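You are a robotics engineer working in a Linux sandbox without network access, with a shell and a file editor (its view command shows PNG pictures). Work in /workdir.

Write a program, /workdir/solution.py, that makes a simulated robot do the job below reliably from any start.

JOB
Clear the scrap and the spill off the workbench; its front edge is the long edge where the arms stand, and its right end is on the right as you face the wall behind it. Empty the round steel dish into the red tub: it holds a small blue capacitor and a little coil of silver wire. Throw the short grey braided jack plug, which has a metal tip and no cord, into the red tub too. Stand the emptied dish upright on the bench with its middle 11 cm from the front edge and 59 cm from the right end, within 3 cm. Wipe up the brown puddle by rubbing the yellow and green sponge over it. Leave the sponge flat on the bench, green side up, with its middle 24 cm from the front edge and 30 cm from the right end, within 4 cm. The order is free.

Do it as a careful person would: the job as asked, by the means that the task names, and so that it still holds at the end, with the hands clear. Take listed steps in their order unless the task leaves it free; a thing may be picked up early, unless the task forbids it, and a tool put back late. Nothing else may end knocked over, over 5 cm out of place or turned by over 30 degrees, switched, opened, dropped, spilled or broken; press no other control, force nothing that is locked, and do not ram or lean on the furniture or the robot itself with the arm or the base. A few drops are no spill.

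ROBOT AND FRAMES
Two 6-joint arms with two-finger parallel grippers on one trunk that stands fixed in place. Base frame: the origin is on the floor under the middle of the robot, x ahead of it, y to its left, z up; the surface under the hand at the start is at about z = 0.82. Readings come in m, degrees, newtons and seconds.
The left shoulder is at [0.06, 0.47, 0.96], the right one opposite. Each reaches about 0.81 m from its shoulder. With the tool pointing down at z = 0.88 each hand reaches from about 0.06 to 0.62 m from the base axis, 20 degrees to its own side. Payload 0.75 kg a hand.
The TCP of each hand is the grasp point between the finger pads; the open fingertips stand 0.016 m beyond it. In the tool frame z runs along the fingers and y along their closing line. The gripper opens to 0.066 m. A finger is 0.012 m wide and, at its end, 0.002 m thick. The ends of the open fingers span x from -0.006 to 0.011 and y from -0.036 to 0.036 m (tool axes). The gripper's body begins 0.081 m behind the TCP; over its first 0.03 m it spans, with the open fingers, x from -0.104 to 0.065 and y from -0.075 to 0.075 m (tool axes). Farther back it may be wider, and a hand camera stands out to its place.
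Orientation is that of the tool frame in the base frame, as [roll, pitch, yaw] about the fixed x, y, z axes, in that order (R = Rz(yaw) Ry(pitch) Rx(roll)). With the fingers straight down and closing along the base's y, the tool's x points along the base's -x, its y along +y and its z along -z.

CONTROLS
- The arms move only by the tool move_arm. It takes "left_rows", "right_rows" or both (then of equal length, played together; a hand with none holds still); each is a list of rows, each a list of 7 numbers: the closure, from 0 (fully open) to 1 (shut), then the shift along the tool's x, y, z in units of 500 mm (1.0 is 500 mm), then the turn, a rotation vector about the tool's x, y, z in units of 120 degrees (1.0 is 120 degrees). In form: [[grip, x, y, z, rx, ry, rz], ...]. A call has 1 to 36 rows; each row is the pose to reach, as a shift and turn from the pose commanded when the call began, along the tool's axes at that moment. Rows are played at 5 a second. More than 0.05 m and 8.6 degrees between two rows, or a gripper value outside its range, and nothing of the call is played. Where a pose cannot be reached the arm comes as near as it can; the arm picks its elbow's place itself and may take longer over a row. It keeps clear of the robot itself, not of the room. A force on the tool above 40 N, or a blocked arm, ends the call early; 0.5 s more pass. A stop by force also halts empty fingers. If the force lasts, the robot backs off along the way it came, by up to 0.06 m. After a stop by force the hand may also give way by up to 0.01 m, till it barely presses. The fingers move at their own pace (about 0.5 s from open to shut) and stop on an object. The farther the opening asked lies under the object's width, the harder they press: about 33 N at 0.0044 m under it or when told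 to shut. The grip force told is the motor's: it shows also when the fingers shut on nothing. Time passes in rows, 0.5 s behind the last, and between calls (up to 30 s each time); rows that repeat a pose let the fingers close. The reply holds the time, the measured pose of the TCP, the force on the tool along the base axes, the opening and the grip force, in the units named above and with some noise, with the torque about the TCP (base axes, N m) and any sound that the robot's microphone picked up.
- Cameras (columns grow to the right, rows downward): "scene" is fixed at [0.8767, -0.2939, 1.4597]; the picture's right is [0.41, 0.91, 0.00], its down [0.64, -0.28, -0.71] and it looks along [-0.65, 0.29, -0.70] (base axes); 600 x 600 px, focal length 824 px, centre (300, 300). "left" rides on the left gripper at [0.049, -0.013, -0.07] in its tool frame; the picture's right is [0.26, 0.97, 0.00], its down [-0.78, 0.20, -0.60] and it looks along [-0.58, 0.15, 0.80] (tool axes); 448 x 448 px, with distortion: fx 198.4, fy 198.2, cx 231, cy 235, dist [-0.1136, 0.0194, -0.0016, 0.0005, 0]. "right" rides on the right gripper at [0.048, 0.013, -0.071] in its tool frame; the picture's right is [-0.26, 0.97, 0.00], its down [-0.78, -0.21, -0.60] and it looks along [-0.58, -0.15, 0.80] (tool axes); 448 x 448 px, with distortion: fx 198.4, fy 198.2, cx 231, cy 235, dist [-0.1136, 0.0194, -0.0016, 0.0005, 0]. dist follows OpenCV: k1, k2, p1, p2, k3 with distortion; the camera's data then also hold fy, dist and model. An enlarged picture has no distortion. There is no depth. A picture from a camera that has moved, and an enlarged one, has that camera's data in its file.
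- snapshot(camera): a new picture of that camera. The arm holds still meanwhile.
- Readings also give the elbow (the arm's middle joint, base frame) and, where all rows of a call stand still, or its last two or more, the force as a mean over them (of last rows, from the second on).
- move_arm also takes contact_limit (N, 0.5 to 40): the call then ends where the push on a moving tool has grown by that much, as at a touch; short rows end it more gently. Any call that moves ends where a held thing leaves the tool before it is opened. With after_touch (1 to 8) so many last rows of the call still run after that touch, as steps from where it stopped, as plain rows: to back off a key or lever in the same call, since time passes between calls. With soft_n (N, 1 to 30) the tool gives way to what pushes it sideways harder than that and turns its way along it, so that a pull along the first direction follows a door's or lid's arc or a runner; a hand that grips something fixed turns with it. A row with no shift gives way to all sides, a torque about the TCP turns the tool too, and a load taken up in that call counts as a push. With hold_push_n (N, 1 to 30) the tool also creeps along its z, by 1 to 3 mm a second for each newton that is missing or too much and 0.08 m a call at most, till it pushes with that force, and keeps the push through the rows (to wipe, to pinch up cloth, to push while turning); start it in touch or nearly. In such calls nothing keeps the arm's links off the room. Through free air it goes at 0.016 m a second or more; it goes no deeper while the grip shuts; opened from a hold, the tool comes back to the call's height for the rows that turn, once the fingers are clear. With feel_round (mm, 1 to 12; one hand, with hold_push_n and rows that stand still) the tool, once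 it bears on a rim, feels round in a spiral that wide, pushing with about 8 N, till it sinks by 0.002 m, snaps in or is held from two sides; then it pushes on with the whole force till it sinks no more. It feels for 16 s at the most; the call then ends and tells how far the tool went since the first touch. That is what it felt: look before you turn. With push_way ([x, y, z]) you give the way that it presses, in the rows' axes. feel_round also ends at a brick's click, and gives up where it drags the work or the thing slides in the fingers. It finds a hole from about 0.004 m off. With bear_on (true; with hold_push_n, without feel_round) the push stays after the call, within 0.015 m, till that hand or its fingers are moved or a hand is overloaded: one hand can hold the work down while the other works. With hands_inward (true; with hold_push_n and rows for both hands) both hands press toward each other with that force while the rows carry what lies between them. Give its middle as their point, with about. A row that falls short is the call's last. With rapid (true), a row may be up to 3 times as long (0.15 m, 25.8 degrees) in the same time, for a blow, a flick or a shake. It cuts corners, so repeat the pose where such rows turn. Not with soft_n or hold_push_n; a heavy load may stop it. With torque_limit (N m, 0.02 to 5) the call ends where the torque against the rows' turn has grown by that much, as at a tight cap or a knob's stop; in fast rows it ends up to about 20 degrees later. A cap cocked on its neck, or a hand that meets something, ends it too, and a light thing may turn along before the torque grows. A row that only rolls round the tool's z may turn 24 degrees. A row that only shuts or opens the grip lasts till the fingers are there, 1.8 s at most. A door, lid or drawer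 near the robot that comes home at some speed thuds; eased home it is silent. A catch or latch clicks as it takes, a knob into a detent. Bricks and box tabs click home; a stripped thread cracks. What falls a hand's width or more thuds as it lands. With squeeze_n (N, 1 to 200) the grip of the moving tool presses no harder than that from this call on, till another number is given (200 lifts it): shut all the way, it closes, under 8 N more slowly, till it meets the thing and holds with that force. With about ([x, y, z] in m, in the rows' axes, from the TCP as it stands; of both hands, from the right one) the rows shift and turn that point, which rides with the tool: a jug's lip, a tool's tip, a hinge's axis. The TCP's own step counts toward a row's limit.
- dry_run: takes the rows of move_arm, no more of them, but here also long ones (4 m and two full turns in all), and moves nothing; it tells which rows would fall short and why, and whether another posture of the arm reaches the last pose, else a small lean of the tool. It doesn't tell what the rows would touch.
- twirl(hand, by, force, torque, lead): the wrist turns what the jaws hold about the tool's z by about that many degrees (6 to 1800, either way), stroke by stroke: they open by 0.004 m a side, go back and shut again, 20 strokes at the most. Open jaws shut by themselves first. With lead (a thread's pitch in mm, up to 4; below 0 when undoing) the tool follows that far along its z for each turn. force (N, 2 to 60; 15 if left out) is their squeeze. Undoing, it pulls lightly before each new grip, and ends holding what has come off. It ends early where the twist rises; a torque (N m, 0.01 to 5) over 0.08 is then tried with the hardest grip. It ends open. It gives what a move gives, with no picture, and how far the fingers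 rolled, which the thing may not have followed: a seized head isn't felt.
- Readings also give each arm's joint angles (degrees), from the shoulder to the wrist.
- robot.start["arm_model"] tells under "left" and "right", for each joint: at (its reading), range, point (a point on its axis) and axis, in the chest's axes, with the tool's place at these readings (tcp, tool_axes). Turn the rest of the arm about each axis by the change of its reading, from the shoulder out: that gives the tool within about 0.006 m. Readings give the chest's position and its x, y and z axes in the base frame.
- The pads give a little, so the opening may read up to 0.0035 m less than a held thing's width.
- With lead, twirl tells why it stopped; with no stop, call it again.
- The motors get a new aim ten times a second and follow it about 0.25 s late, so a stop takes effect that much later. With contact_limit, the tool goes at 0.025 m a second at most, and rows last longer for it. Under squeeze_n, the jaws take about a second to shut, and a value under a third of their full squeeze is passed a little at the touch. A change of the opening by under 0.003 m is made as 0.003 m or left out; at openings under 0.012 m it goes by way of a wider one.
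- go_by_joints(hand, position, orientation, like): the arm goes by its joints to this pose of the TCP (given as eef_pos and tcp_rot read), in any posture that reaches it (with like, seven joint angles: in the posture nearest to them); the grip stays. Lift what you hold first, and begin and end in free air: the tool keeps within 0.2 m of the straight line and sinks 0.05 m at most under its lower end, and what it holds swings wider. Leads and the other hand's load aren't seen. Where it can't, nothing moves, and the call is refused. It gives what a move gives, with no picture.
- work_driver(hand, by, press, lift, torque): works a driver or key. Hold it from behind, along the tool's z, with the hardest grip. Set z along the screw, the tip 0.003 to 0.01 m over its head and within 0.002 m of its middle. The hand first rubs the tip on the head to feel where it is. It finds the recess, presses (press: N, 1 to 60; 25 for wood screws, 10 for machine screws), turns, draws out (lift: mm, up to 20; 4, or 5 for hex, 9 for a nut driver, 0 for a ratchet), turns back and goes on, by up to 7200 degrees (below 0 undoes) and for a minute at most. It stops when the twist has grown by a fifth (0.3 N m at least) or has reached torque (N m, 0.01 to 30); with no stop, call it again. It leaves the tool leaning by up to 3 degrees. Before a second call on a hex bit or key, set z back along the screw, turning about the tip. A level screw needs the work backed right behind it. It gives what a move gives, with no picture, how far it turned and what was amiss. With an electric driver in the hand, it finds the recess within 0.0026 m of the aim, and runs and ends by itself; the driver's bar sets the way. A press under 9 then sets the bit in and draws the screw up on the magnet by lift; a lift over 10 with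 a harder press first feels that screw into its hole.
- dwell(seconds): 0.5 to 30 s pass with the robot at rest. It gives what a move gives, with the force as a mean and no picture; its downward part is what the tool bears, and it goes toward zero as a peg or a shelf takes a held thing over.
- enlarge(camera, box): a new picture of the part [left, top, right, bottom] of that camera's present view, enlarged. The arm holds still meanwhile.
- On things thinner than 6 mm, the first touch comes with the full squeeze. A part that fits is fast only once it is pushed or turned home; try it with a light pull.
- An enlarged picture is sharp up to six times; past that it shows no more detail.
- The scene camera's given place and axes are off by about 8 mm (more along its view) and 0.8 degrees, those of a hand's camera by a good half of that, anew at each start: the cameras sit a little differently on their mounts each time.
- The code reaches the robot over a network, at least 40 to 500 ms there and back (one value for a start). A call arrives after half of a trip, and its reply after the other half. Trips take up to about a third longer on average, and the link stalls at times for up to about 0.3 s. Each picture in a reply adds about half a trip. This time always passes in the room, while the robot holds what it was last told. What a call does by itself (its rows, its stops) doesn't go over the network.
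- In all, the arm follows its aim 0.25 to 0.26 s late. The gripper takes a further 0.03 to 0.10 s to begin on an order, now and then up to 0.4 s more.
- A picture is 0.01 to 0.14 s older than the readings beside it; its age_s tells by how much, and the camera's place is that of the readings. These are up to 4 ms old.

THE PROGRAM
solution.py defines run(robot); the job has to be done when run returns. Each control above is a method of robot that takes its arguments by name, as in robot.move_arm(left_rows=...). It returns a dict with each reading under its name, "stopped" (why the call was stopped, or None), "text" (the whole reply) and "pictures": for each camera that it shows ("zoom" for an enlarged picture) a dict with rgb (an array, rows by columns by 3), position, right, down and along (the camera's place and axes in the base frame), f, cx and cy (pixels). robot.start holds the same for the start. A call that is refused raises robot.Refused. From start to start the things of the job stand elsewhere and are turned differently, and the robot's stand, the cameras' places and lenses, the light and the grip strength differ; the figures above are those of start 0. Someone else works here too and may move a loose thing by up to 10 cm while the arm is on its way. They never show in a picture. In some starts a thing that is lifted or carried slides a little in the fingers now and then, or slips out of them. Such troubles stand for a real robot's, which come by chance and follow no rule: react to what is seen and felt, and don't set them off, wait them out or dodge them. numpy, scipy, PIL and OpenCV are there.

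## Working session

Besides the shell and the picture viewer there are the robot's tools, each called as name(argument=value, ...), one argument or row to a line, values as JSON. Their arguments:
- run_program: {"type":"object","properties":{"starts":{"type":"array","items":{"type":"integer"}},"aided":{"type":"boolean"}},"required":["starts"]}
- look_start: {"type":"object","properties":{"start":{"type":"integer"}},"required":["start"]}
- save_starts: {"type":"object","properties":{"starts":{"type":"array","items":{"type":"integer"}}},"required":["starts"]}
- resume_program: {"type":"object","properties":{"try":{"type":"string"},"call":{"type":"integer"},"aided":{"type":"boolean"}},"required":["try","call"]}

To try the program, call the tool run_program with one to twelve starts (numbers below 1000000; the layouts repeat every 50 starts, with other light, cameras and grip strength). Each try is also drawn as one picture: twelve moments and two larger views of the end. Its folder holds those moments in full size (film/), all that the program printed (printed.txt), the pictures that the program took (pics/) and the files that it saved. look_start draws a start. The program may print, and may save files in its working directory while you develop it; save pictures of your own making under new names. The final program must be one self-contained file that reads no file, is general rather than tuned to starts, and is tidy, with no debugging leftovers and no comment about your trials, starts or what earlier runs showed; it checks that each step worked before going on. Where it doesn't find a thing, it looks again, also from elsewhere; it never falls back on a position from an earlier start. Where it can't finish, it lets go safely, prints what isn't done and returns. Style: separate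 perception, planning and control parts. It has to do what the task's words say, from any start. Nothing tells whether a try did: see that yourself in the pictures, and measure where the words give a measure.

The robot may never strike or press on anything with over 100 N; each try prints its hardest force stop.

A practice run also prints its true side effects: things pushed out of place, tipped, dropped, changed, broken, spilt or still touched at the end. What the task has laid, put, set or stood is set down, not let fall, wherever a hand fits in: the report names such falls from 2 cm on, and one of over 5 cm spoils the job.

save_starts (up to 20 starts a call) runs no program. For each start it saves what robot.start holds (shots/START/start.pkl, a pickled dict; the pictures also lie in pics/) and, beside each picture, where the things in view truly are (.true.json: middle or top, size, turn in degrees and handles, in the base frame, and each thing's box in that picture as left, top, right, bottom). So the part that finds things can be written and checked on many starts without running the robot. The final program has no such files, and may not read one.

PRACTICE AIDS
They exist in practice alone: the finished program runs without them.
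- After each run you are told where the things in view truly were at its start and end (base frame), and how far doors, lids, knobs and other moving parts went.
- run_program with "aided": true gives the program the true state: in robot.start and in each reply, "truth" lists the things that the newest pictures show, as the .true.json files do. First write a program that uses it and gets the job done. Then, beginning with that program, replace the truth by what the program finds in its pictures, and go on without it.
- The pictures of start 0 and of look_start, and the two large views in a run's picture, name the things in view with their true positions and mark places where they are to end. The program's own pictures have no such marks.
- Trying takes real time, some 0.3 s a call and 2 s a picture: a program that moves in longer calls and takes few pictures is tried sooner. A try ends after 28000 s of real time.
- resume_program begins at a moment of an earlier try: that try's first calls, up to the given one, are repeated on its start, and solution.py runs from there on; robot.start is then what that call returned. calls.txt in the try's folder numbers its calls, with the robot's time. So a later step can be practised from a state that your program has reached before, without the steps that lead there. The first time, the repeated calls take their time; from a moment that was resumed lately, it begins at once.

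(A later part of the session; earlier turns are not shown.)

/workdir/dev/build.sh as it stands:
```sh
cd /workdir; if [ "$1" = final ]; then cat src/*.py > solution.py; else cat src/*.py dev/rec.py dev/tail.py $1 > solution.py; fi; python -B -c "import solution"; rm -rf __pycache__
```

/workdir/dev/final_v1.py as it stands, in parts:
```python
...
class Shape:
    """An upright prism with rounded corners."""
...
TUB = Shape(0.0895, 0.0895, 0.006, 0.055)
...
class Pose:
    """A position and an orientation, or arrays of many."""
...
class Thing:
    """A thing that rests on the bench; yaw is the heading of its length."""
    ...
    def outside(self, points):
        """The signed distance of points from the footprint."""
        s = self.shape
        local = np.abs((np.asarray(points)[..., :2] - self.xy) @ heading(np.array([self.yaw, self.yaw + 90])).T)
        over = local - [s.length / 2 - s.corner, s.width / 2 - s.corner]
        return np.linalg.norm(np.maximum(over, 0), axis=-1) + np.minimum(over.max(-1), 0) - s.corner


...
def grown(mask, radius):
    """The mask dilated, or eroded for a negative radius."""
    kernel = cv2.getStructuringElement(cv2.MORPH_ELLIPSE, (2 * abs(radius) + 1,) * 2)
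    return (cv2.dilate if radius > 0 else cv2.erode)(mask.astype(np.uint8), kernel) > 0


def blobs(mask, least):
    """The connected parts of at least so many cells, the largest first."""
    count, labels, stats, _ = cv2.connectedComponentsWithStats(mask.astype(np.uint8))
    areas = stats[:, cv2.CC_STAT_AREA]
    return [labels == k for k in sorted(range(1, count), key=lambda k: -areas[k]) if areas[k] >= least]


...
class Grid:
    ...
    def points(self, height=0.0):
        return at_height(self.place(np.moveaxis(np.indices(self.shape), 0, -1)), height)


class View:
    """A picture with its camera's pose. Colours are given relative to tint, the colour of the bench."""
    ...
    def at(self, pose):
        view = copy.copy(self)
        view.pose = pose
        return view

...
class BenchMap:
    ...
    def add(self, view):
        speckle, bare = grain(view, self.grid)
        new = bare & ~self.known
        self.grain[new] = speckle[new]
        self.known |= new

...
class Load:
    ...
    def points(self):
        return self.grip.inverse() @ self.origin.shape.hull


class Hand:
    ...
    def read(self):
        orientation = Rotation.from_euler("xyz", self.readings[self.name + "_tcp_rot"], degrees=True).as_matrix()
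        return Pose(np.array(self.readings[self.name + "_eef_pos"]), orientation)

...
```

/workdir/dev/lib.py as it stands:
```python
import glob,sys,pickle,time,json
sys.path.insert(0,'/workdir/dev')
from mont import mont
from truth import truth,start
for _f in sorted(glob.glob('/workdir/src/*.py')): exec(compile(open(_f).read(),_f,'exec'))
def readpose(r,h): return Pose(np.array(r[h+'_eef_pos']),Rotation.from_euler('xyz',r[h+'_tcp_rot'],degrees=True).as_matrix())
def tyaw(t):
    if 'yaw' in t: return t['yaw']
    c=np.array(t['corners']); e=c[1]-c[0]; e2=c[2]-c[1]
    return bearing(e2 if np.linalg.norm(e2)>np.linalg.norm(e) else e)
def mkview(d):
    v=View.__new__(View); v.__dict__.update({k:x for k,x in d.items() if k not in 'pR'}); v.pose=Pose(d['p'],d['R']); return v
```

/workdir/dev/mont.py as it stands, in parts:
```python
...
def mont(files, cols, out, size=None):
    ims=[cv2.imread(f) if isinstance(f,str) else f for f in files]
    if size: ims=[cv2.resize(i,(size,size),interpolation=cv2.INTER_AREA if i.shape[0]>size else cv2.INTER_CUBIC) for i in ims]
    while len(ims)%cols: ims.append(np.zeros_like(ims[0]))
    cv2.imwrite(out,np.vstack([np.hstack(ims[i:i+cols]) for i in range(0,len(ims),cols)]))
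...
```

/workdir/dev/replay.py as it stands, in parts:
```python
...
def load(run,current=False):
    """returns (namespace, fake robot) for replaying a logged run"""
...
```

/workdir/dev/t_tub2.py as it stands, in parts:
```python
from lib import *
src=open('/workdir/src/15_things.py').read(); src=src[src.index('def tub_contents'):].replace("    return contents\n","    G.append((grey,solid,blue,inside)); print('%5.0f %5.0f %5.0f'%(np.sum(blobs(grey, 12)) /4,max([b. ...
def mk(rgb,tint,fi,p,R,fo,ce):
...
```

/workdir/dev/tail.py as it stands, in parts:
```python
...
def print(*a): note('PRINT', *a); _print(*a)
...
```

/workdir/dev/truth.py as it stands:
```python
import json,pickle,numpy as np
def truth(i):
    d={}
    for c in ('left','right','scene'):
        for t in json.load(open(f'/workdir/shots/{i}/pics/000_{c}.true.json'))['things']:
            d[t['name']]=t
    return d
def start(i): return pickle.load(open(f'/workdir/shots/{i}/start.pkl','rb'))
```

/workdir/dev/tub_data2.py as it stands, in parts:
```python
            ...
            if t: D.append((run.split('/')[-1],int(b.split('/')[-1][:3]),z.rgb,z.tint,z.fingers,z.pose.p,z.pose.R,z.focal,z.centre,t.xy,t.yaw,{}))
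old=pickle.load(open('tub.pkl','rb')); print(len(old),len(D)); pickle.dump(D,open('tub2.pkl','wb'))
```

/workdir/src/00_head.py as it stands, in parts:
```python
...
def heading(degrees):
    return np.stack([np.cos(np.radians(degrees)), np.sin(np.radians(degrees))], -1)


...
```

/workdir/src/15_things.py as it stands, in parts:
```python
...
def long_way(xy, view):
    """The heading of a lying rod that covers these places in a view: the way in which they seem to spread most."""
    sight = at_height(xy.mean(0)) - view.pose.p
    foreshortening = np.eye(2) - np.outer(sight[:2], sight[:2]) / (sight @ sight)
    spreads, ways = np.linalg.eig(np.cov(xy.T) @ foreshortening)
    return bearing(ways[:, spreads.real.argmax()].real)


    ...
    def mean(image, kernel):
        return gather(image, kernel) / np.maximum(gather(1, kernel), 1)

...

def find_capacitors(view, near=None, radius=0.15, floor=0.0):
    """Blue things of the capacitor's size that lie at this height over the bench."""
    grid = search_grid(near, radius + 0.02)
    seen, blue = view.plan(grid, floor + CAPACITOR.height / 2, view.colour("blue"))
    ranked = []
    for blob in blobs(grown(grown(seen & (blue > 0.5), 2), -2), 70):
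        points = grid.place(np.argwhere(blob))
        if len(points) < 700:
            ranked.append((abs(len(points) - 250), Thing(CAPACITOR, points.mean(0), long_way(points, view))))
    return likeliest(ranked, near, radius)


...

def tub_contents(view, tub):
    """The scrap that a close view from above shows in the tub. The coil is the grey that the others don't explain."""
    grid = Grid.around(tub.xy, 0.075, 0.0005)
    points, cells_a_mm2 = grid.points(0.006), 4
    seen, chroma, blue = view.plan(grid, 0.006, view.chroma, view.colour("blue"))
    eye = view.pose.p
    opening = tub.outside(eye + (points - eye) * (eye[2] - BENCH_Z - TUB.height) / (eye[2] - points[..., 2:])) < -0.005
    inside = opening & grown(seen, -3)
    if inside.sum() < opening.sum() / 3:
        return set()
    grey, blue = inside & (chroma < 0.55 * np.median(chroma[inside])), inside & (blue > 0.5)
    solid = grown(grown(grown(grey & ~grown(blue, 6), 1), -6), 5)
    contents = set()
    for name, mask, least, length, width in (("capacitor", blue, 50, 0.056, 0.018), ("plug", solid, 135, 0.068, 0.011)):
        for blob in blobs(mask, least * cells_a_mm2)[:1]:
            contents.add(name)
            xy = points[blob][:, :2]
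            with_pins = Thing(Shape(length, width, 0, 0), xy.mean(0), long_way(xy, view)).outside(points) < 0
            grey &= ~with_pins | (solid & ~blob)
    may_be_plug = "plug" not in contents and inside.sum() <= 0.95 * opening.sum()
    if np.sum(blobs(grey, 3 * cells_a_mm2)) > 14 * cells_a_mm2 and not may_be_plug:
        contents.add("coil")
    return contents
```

View /workdir/dev/m1.png

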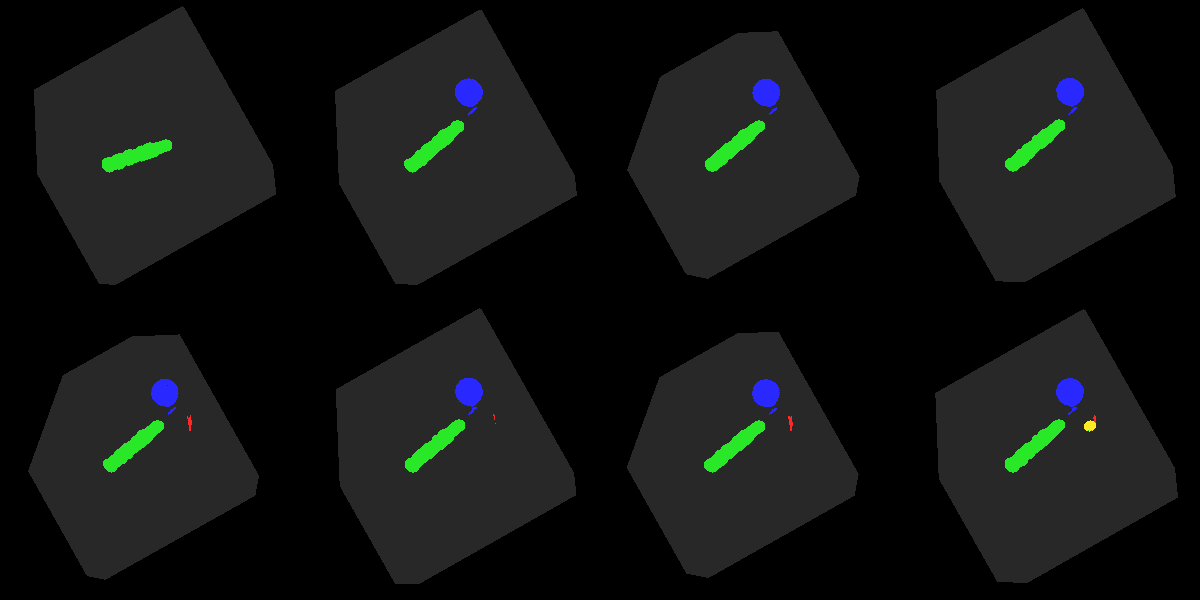

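```bash
cd /workdir; python3 - <<'E'
p='src/15_things.py'; s=open(p).read()
old=s[s.index("    solid = grown(grown(grown(grey & ~grown(blue, 6), 1), -6), 5)"):s.index("    may_be_plug =")]
new='''    stout, solid = (grown(grown(grown(grey & ~grown(blue, 6), 1), -cells), cells - 1) for cells in (3, 6))
    contents = set()
    for name, mask, least, length, width, thicker_than_pins in (("capacitor", blue, 50, 0.056, 0.018, stout),
                                                                ("plug", solid, 135, 0.068, 0.011, solid)):
        for blob in blobs(mask, least * cells_a_mm2)[:1]:
            contents.add(name)
            xy = points[blob][:, :2]
            with_pins = Thing(Shape(length, width, 0, 0), xy.mean(0), long_way(xy, view)).outside(points) < 0
            grey &= ~with_pins | (thicker_than_pins & ~blob)
'''
open(p,'w').write(s.replace(old,new))
E
cd dev; python3 tub_data.py 015 016 017 023 024 031 032 014 2>&1 | tail -1; cat > t_tub3.py <<'E'
from lib import *
def variant(text,name):
    src=text[text.index('def tub_contents'):]; src=src[:src.index('    return contents\n')]+"    return contents,(grey,solid,blue,inside),np.sum(blobs(grey,12))/4\n"
    exec(src.replace('def tub_contents','def '+name).replace('return set()','return set(),None,0'),globals())
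variant(open('final_v1.py').read(),'old'); variant(open('/workdir/src/15_things.py').read(),'new')
def mk(rgb,tint,fi,p,R,fo,ce):
    v=View(dict(rgb=rgb,right=[1,0,0],down=[0,1,0],along=[0,0,1],position=[0,0,0],f=1,cx=0,cy=0),tint).at(Pose(p,R)); v.focal,v.centre,v.fingers=fo,ce,fi; return v
ims=[]; N=0
for r,n,rgb,tint,fi,p,R,fo,ce,xy,yaw,tr in pickle.load(open('tub.pkl','rb'))+pickle.load(open('tub2.pkl','rb')):
    v=mk(rgb,tint,fi,p,R,fo,ce); t=Thing(TUB,xy,yaw); a,b=old(v,t),new(v,t); N+=1
    if a[0]!=b[0] or ('capacitor' in b[0] and 'coil' not in b[0]): print(r,n,sorted(a[0]),a[2],sorted(b[0]),b[2])
    if b[2]>a[2]+3:
        g,s,bl,i=b[1]; im=np.dstack([bl*255,(g&~a[1][0])*255,g*255]).astype(np.uint8)|(i*40+s*80).astype(np.uint8)[...,None]
        ims.append(cv2.resize(im,(240,240)))
print(N,len(ims)); mont(ims[:42],7,'m1.png')
E
python3 t_tub3.py; cat /tmp/plan_none.txt | wc -l
```

```text
237
023_start70 173 ['capacitor', 'plug'] 0.0 ['capacitor', 'plug'] 0.0
023_start70 183 ['capacitor', 'plug'] 0.0 ['capacitor', 'plug'] 0.0
023_start70 188 ['capacitor', 'plug'] 0.0 ['capacitor', 'plug'] 0.0
014_start13 148 ['capacitor', 'plug'] 0.0 ['capacitor', 'plug'] 0.0
014_start13 158 ['capacitor', 'plug'] 0.0 ['capacitor', 'plug'] 0.0
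014_start13 163 ['capacitor', 'plug'] 0.0 ['capacitor', 'plug'] 0.0
014_start22 182 ['capacitor', 'plug'] 0.0 ['capacitor', 'coil', 'plug'] 39.75
014_start22 187 ['capacitor', 'plug'] 0.0 ['capacitor', 'coil', 'plug'] 19.0
014_start7 152 ['capacitor'] 230.5 ['capacitor'] 231.0
014_start7 162 ['capacitor'] 240.0 ['capacitor'] 240.0
014_start7 167 ['capacitor'] 212.0 ['capacitor'] 212.5
034_start40 119 ['capacitor', 'plug'] 0.0 ['capacitor', 'coil', 'plug'] 36.5
034_start40 124 ['capacitor', 'plug'] 0.0 ['capacitor', 'coil', 'plug'] 33.0
034_start40 136 ['capacitor', 'plug'] 0.0 ['capacitor', 'coil', 'plug'] 36.25
034_start40 141 ['capacitor', 'plug'] 11.25 ['capacitor', 'coil', 'plug'] 33.0
034_start40 232 ['capacitor', 'plug'] 0.0 ['capacitor', 'coil', 'plug'] 36.75
034_start40 237 ['capacitor', 'plug'] 11.25 ['capacitor', 'coil', 'plug'] 34.0
281 37
21
```

View /workdir/dev/m1.png

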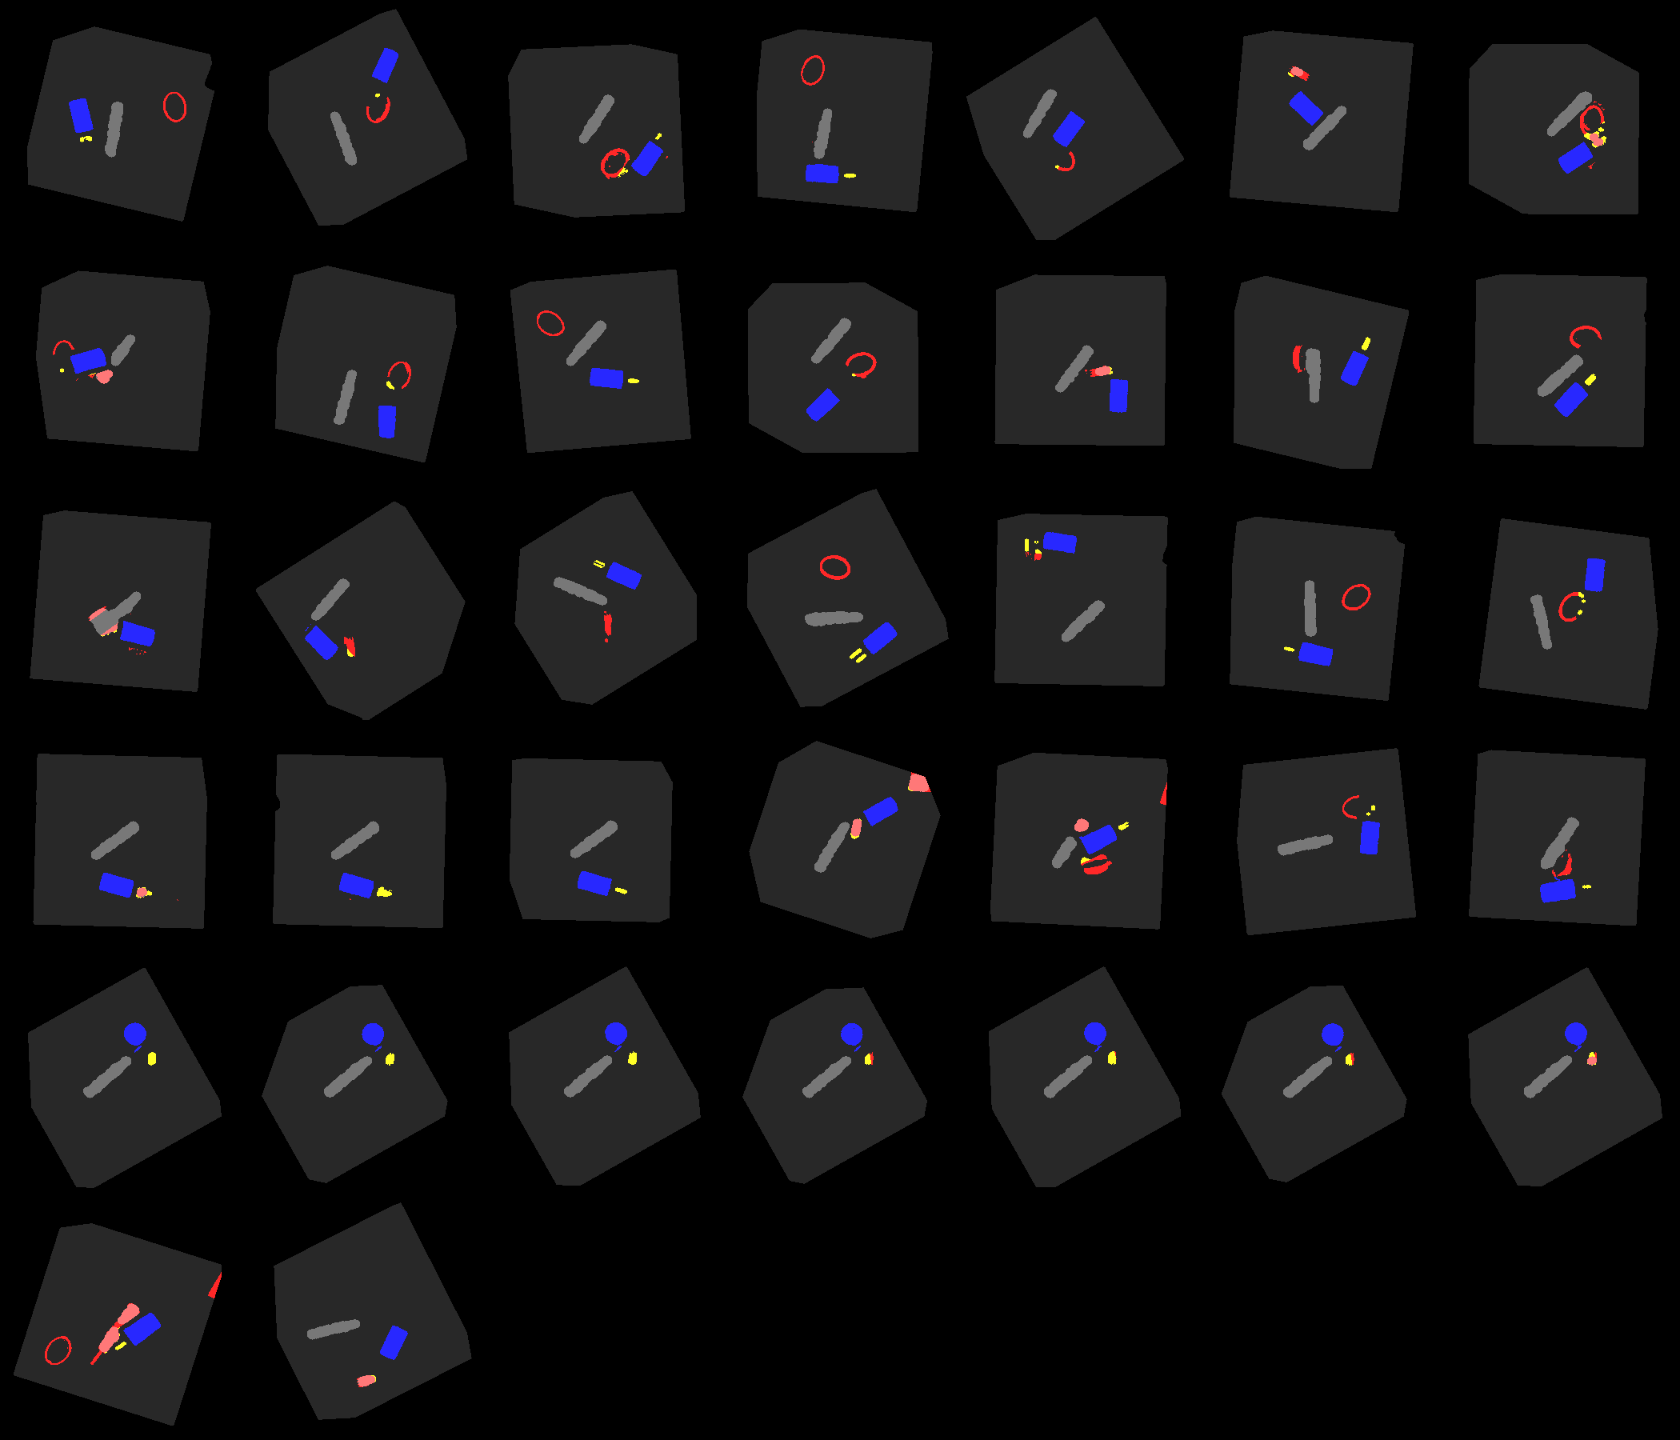

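```bash
cd /workdir; python3 - <<'E'
p='src/15_things.py'; s=open(p).read()
old=s[s.index("    stout, solid = "):s.index("    may_be_plug =")]
new='''    solid = grown(grown(grown(grey & ~grown(blue, 6), 1), -6), 5)
    contents = set()
    for name, mask, least, length, width in (("capacitor", blue, 50, 0.056, 0.018), ("plug", solid, 135, 0.068, 0.011)):
        for blob in blobs(mask, least * cells_a_mm2)[:1]:
            contents.add(name)
            xy = points[blob][:, :2]
            way = long_way(xy, view)
            on_end = np.ptp(xy @ heading(way)) < 0.017 and blob.sum() > 120 * cells_a_mm2
            with_pins = Thing(Shape(width if on_end else length, width, 0, 0), xy.mean(0), way).outside(points) < 0
            grey &= ~with_pins | (solid & ~blob)
'''
open(p,'w').write(s.replace(old,new))
E
cd dev; python3 - <<'E'
s=open('t_tub3.py').read()
s=s.replace("    if a[0]!=b[0] or ('capacitor' in b[0] and 'coil' not in b[0]): print(r,n,sorted(a[0]),a[2],sorted(b[0]),b[2])",
"""    true={k for k,nm in (('coil','tinned wire coil'),('capacitor','blue capacitor'),('plug','braided jack plug')) if nm in tr and t.outside(np.array(tr[nm]['centre']))<0.005}
    if a[0]!=b[0] or (tr and true!=b[0]): print(r,n,'old',sorted(a[0]),a[2],'new',sorted(b[0]),b[2],'true',sorted(true) if tr else '?')""")
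open('t_tub3.py','w').write(s)
E
python3 t_tub3.py; cat /tmp/plan_none.txt
```

```text
017_start62 111 old ['capacitor', 'coil'] 344.75 new ['capacitor', 'coil'] 344.75 true ['capacitor', 'coil', 'plug']
014_start22 172 old ['capacitor', 'coil', 'plug'] 30.25 new ['capacitor', 'coil', 'plug'] 30.25 true ['capacitor', 'plug']
014_start7 152 old ['capacitor'] 230.5 new ['capacitor'] 230.5 true ['capacitor', 'plug']
014_start7 162 old ['capacitor'] 240.0 new ['capacitor'] 240.0 true ['capacitor', 'plug']
014_start7 167 old ['capacitor'] 212.0 new ['capacitor'] 212.0 true ['capacitor', 'plug']
034_start40 119 old ['capacitor', 'plug'] 0.0 new ['capacitor', 'coil', 'plug'] 39.75 true ?
034_start40 124 old ['capacitor', 'plug'] 0.0 new ['capacitor', 'coil', 'plug'] 34.75 true ?
034_start40 136 old ['capacitor', 'plug'] 0.0 new ['capacitor', 'coil', 'plug'] 38.0 true ?
034_start40 141 old ['capacitor', 'plug'] 11.25 new ['capacitor', 'coil', 'plug'] 33.75 true ?
034_start40 237 old ['capacitor', 'plug'] 11.25 new ['capacitor', 'coil', 'plug'] 35.0 true ?
281 5
0 [0. 0.] [0. 0.] plug l 0.5 t0 drop 1.5 | dish r 1.1 t42  [-0. -1.] | sp r 0.0 t0 wipe 0.0 rest -0.6 | view l 0.6 11s
1 [0. 5.] [0. 0.] plug l 0.6 t0 drop 1.0 | dish l 1.0 t42  [-0.  0.] | sp r 0.4 t12 wipe 0.0 rest -0.6 | view l 0.4 10s
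2 [ 0. 10.] [0. 0.] plug l 0.3 t0 drop 0.9 | dish l 0.7 t31  [-0.  0.] | sp r 0.9 t23 wipe 0.0 rest -0.6 | view l 0.4 8s
3 [0. 0.] [0. 0.] plug l 0.6 t0 drop 1.5 | dish r 1.7 t42  [-0. -1.] | sp r 0.0 t0 wipe 0.0 rest -0.6 | view l 0.5 17s
4 [5. 5.] [0. 0.] plug l 0.3 t0 drop 1.0 | dish l 3.5 t42  [1. 0.] | sp r 0.5 t12 wipe 0.1 rest -0.6 | view l 0.4 19s
5 [-5. 10.] [0. 0.] plug l 0.3 t0 drop 0.9 | dish l 0.8 t31  [0. 0.] | sp r 0.4 t12 wipe 0.0 rest -0.6 | view l 0.4 9s
6 [ 5. 10.] [0. 0.] plug l 0.9 t12 drop 1.5 | dish l 1.0 t42  [1. 0.] | sp r 0.9 t23 wipe 0.1 rest -0.6 | view l 0.4 5s
7 [0. 5.] [0. 0.] plug l 0.4 t0 drop 1.1 | dish l 1.0 t42  [-0.  0.] | sp r 0.4 t12 wipe 0.0 rest -0.6 | view l 0.4 11s
8 [0. 5.] [0. 0.] plug l 0.4 t0 drop 1.1 | dish l 1.1 t42  [-0.  0.] | sp r 0.4 t12 wipe 0.0 rest -0.6 | view l 0.4 10s
9 [5. 0.] [0. 0.] plug l 1.1 t0 drop 2.4 | dish r 1.3 t42  [ 1. -1.] | sp r 0.2 t0 wipe 0.0 rest -0.6 | view r 0.9 17s
10 [5. 5.] [0. 0.] plug l 0.5 t0 drop 1.5 | dish l 3.6 t42  [1. 0.] | sp r 0.5 t12 wipe 0.1 rest -0.6 | view l 0.4 15s
11 [0. 0.] [0. 0.] plug l 0.4 t0 drop 1.1 | dish r 2.1 t42  [-3. -1.] | sp r 0.0 t0 wipe 0.0 rest -0.6 | view l 0.4 19s
12 [5. 5.] [0. 0.] plug l 0.6 t0 drop 1.8 | dish r 3.6 t42  [1. 0.] | sp r 0.5 t12 wipe 0.1 rest -0.6 | view l 0.9 15s
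13 [ 0. 10.] [0. 0.] plug l 0.5 t0 drop 1.4 | dish l 1.0 t31  [-0.  0.] | sp r 0.9 t23 wipe 0.0 rest -0.6 | view l 0.4 10s
14 [5. 0.] [0. 0.] plug l 0.4 t0 drop 0.9 | dish l 407.2 t20 relay 0.3 0.7 [ 1. -1.] | sp r 0.2 t0 wipe 0.1 rest -0.6 | view l 0.4 22s
15 [-5.  5.] [0. 0.] plug l 0.4 t0 drop 1.0 | dish l 1.2 t42  [0. 0.] | sp r 0.0 t0 wipe 0.0 rest -0.6 | view l 0.4 14s
16 [0. 5.] [0. 0.] plug l 0.5 t0 drop 1.4 | dish l 1.1 t42  [-0.  0.] | sp r 0.4 t12 wipe 0.0 rest -0.6 | view l 0.4 17s
17 [0. 5.] [0. 0.] plug l 0.4 t0 drop 1.1 | dish l 1.0 t42  [-0.  0.] | sp r 0.4 t12 wipe 0.0 rest -0.6 | view l 0.4 12s
18 [0. 5.] [0. 0.] plug l 0.5 t0 drop 1.2 | dish l 1.7 t41  [-0.  0.] | sp r 0.4 t12 wipe 0.0 rest -0.6 | view l 0.4 14s
19 [ 0. 10.] [0. 0.] plug l 0.3 t0 drop 0.8 | dish l 0.7 t31  [-0.  0.] | sp r 0.8 t23 wipe 0.0 rest -0.6 | view l 0.3 7s
20 [0. 0.] [0. 0.] plug l 0.5 t0 drop 1.4 | dish r 1.3 t42  [-0. -1.] | sp r 0.0 t0 wipe 0.0 rest -0.6 | view l 0.4 12s
21 [0. 5.] [0. 0.] plug l 0.5 t0 drop 1.4 | dish l 1.7 t42  [-0.  0.] | sp r 0.4 t12 wipe 0.0 rest -0.6 | view l 0.4 11s
22 [-5.  0.] [0. 0.] plug l 0.6 t0 drop 1.8 | dish r 1.2 t31  [ 0. -1.] | sp r 0.0 t0 wipe 0.0 rest -0.6 | view r 0.4 7s
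23 [5. 0.] [0. 0.] plug l 0.8 t0 drop 2.1 | dish r 1.4 t42  [ 1. -1.] | sp r 0.2 t0 wipe 0.1 rest -0.6 | view r 1.0 8s
24 [ 5. 10.] [0. 0.] plug l 0.4 t0 drop 1.2 | dish l 0.9 t42  [1. 0.] | sp r 0.9 t23 wipe 0.1 rest -0.6 | view l 0.4 4s
25 [0. 5.] [0. 0.] plug l 0.6 t0 drop 1.6 | dish r 1.6 t42  [-0.  0.] | sp r 0.4 t12 wipe 0.0 rest -0.6 | view l 0.6 12s
26 [0. 5.] [0. 0.] plug l 0.5 t0 drop 1.4 | dish l 1.4 t42  [-0.  0.] | sp r 0.4 t12 wipe 0.0 rest -0.6 | view l 0.4 17s
27 [ 0. 10.] [0. 0.] plug l 0.4 t0 drop 1.0 | dish l 0.9 t42  [-0.  0.] | sp r 0.8 t23 wipe 0.0 rest -0.6 | view l 0.4 10s
28 [-5.  5.] [0. 0.] plug l 0.4 t0 drop 1.1 | dish l 1.2 t31  [0. 0.] | sp r 0.0 t0 wipe 0.0 rest -0.6 | view l 0.4 16s
29 [0. 5.] [0. 0.] plug l 0.5 t0 drop 1.3 | dish l 1.8 t41  [-0.  0.] | sp r 0.4 t12 wipe 0.0 rest -0.6 | view l 0.4 17s
```

```bash
sleep 330; tail -n +31 /tmp/plan_none.txt; echo; cut -d'|' -f1,3 /tmp/plan_sp.txt | sed 's/plug.*|/|/'
```

```text
30 [5. 5.] [0. 0.] plug l 0.4 t0 drop 0.9 | dish l 3.5 t42  [1. 0.] | sp r 0.5 t12 wipe 0.1 rest -0.6 | view l 0.4 12s
31 [5. 5.] [0. 0.] plug l 0.5 t0 drop 1.5 | dish l 3.5 t42  [1. 0.] | sp r 0.5 t12 wipe 0.1 rest -0.6 | view l 0.4 9s
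32 [-5.  5.] [0. 0.] plug l 1.8 t8 drop 0.9 | dish l 1.0 t42  [0. 0.] | sp r 0.0 t0 wipe 0.0 rest -0.6 | view l 0.4 10s
33 [0. 5.] [0. 0.] plug l 0.3 t0 drop 0.9 | dish l 0.9 t42  [-0.  0.] | sp r 0.4 t12 wipe 0.0 rest -0.6 | view l 0.4 9s
34 [0. 5.] [0. 0.] plug l 0.4 t0 drop 1.0 | dish l 1.1 t42  [-0.  0.] | sp r 0.4 t12 wipe 0.0 rest -0.6 | view l 0.4 12s
35 [0. 0.] [0. 0.] plug l 0.6 t0 drop 1.8 | dish r 0.9 t42  [-0. -1.] | sp r 0.0 t0 wipe 0.0 rest -0.6 | view l 0.8 10s
36 [-5. 10.] [0. 0.] plug l 0.3 t0 drop 0.9 | dish l 0.9 t31  [-4.  0.] | sp r 0.4 t12 wipe 0.0 rest -0.6 | view l 0.4 9s
37 [5. 0.] [0. 0.] plug l 1.0 t12 drop 1.9 | dish r 2.2 t42  [ 1. -1.] | sp r 0.2 t0 wipe 0.1 rest -0.6 | view l 0.9 9s
38 [0. 5.] [0. 0.] plug l 0.5 t0 drop 1.4 | dish r 1.5 t42  [-0.  0.] | sp r 0.4 t12 wipe 0.0 rest -0.6 | view l 0.4 12s
39 [0. 5.] [0. 0.] plug l 0.4 t0 drop 1.2 | dish r 1.7 t42  [-0.  0.] | sp r 0.4 t12 wipe 0.0 rest -0.6 | view l 0.4 11s
40 [-5.  5.] [0. 0.] plug l 0.3 t0 drop 0.9 | dish l 1.0 t42  [0. 0.] | sp r 0.0 t0 wipe 0.0 rest -0.6 | view l 0.4 10s
41 [0. 5.] [0. 0.] plug l 0.3 t0 drop 0.9 | dish l 1.0 t42  [-0.  0.] | sp r 0.4 t12 wipe 0.0 rest -0.6 | view l 0.4 11s
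42 [-5.  0.] [0. 0.] plug l 0.5 t0 drop 1.4 | dish r 1.2 t42  [ 0. -1.] | sp r 0.1 t0 wipe 0.0 rest -0.6 | view l 0.4 10s
43 [5. 5.] [0. 0.] plug l 0.6 t0 drop 1.5 | dish l 3.6 t42  [1. 0.] | sp r 0.5 t12 wipe 0.1 rest -0.6 | view l 0.7 9s
44 [ 0. 10.] [0. 0.] plug l 0.4 t0 drop 1.1 | dish l 1.0 t31  [-0.  0.] | sp r 1.0 t12 wipe 0.4 rest -0.6 | view l 0.4 7s
45 [0. 5.] [0. 0.] plug l 0.5 t0 drop 1.2 | dish r 1.8 t42  [-0.  0.] | sp r 0.4 t12 wipe 0.0 rest -0.6 | view l 0.4 11s
46 [5. 5.] [0. 0.] plug l 0.5 t0 drop 1.4 | dish l 3.6 t42  [1. 0.] | sp r 0.5 t12 wipe 0.1 rest -0.6 | view l 0.4 8s
47 [-5.  0.] [0. 0.] plug l 0.5 t0 drop 1.4 | dish r 1.3 t31  [ 0. -1.] | sp r 0.0 t0 wipe 0.0 rest -0.6 | view l 0.5 10s
48 [ 0. 10.] [0. 0.] plug l 0.3 t0 drop 0.9 | dish l 0.7 t31  [-5.  0.] | sp r 0.8 t23 wipe 0.0 rest -0.6 | view l 0.4 6s
49 [0. 0.] [0. 0.] plug l 0.6 t0 drop 1.7 | dish r 1.2 t42  [-0. -1.] | sp r 0.0 t0 wipe 0.0 rest -0.6 | view l 0.9 11s

0 [0. 0.] [-10.  -1.] | sp r 0.0 t0 wipe 0.0 rest -0.6 
1 [0. 5.] [6. 8.] | sp r 0.4 t12 wipe 0.0 rest -0.6 
2 [ 0. 10.] [ 4. -7.] | sp r 1.0 t12 wipe 0.4 rest -0.6 
3 [0. 0.] [5. 6.] | sp r 0.0 t0 wipe 0.0 rest -0.6 
4 [5. 5.] [ 0. -7.] | sp r 0.5 t12 wipe 0.1 rest -0.6 
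5 [-5. 10.] [ 9. -2.] | sp r 0.4 t12 wipe 0.0 rest -0.6 
6 [ 5. 10.] [5. 8.] | sp r 0.9 t23 wipe 0.1 rest -0.6 
7 [0. 5.] [8. 2.] | sp r 0.4 t12 wipe 0.0 rest -0.6 
8 [0. 5.] [-6.  2.] | sp r 0.4 t12 wipe 0.0 rest -0.6 
9 [5. 0.] [ 4. -7.] | sp r 0.2 t0 wipe 0.0 rest -0.6 
10 [5. 5.] [-4. -8.] | sp r 0.5 t12 wipe 0.1 rest -0.6 
11 [0. 0.] [3. 9.] | sp r 0.0 t0 wipe 0.0 rest -0.6 
12 [5. 5.] [ 6. -7.] | sp r 0.5 t12 wipe 0.1 rest -0.6 
13 [ 0. 10.] [ 6. -6.] | sp r 0.9 t23 wipe 0.0 rest -0.6 
14 [5. 0.] [-1.  6.] | sp r 0.2 t0 wipe 0.1 rest -0.6 
15 [-5.  5.] [ 4. -6.] | sp r 0.0 t0 wipe 0.0 rest -0.6 
16 [0. 5.] [2. 8.] | sp r 0.4 t12 wipe 0.0 rest -0.6 
17 [0. 5.] [ 3. -9.] | sp r 0.4 t12 wipe 0.0 rest -0.6 
18 [0. 5.] [ 6. -5.] | sp r 0.4 t12 wipe 0.0 rest -0.6 
19 [ 0. 10.] [ 4. -8.] | sp r 1.0 t12 wipe 0.4 rest -0.6 
20 [0. 0.] [ 1. -7.] | sp r 0.0 t0 wipe 0.0 rest -0.6 
21 [0. 5.] [ 3. -5.] | sp r 0.4 t12 wipe 0.0 rest -0.6 
22 [-5.  0.] [ 3. -6.] | sp r 0.0 t0 wipe 0.0 rest -0.6 
23 [5. 0.] [7. 5.] | sp r 0.2 t0 wipe 0.1 rest -0.6 
24 [ 5. 10.] [-7.  6.] | sp r 0.9 t23 wipe 0.1 rest -0.6 
25 [0. 5.] [-4. -6.] | sp r 0.4 t12 wipe 0.0 rest -0.6 
26 [0. 5.] [ 6. -6.] | sp r 0.4 t12 wipe 0.0 rest -0.6 
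27 [ 0. 10.] [ 3. -7.] | sp r 0.8 t23 wipe 0.0 rest -0.6 
28 [-5.  5.] [-7. -2.] | sp r 0.0 t0 wipe 0.0 rest -0.6 
29 [0. 5.] [ 7. -0.] | sp r 0.4 t12 wipe 0.0 rest -0.6 
30 [5. 5.] [-0.  6.] | sp r 0.5 t12 wipe 0.1 rest -0.6 
31 [5. 5.] [-2. -6.] | sp r 0.5 t12 wipe 0.1 rest -0.6 
32 [-5.  5.] [-4. -7.] | sp r 0.0 t0 wipe 0.0 rest -0.6 
33 [0. 5.] [5. 4.] | sp r 0.4 t12 wipe 0.0 rest -0.6 
34 [0. 5.] [ 9. -2.] | sp r 0.4 t12 wipe 0.0 rest -0.6 
35 [0. 0.] [ 2. -9.] | sp r 0.0 t0 wipe 0.0 rest -0.6 
36 [-5. 10.] [-3. -7.] | sp r 0.4 t12 wipe 0.0 rest -0.6 
37 [5. 0.] [7. 4.] | sp r 0.2 t0 wipe 0.1 rest -0.6 
38 [0. 5.] [2. 6.] | sp r 0.4 t12 wipe 0.0 rest -0.6 
39 [0. 5.] [ 7. -2.] | sp r 0.4 t12 wipe 0.0 rest -0.6 
40 [-5.  5.] [-3.  9.] | sp r 0.0 t0 wipe 0.0 rest -0.6 
41 [0. 5.] [3. 7.] | sp r 0.4 t12 wipe 0.0 rest -0.6 
42 [-5.  0.] [1. 9.] | sp r 0.0 t0 wipe 0.0 rest -0.6 
43 [5. 5.] [3. 9.] | sp r 0.5 t12 wipe 0.1 rest -0.6 
44 [ 0. 10.] [ 0. -7.] | sp r 1.0 t12 wipe 0.4 rest -0.6 
45 [0. 5.] [-5. -6.] | sp r 0.4 t12 wipe 0.0 rest -0.6 
46 [5. 5.] [-6.  5.] | sp r 0.5 t12 wipe 0.1 rest -0.6 
47 [-5.  0.] [ 7. -1.] | sp r 0.0 t0 wipe 0.0 rest -0.6 
48 [ 0. 10.] [-0. -8.] | sp r 0.8 t23 wipe 0.0 rest -0.6 
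49 [0. 0.] [2. 9.] | sp r 0.0 t0 wipe 0.0 rest -0.6 
```

```bash
cd /workdir; sh dev/build.sh final; cp solution.py dev/final_v2.py; diff dev/final_v1.py solution.py; awk 'length>120' solution.py | wc -l; python3 -c "import ast;ast.parse(open('solution.py').read())"
```

```text
814c814,816
<             with_pins = Thing(Shape(length, width, 0, 0), xy.mean(0), long_way(xy, view)).outside(points) < 0
---
>             way = long_way(xy, view)
>             on_end = np.ptp(xy @ heading(way)) < 0.017 and blob.sum() > 120 * cells_a_mm2
>             with_pins = Thing(Shape(width if on_end else length, width, 0, 0), xy.mean(0), way).outside(points) < 0
924c926
< PLATFORM_FRONT, PLATFORM_TOP = 0.19, 0.90
---
> PLATFORM_FRONT, PLATFORM_TOP = 0.183, 0.84
0
```

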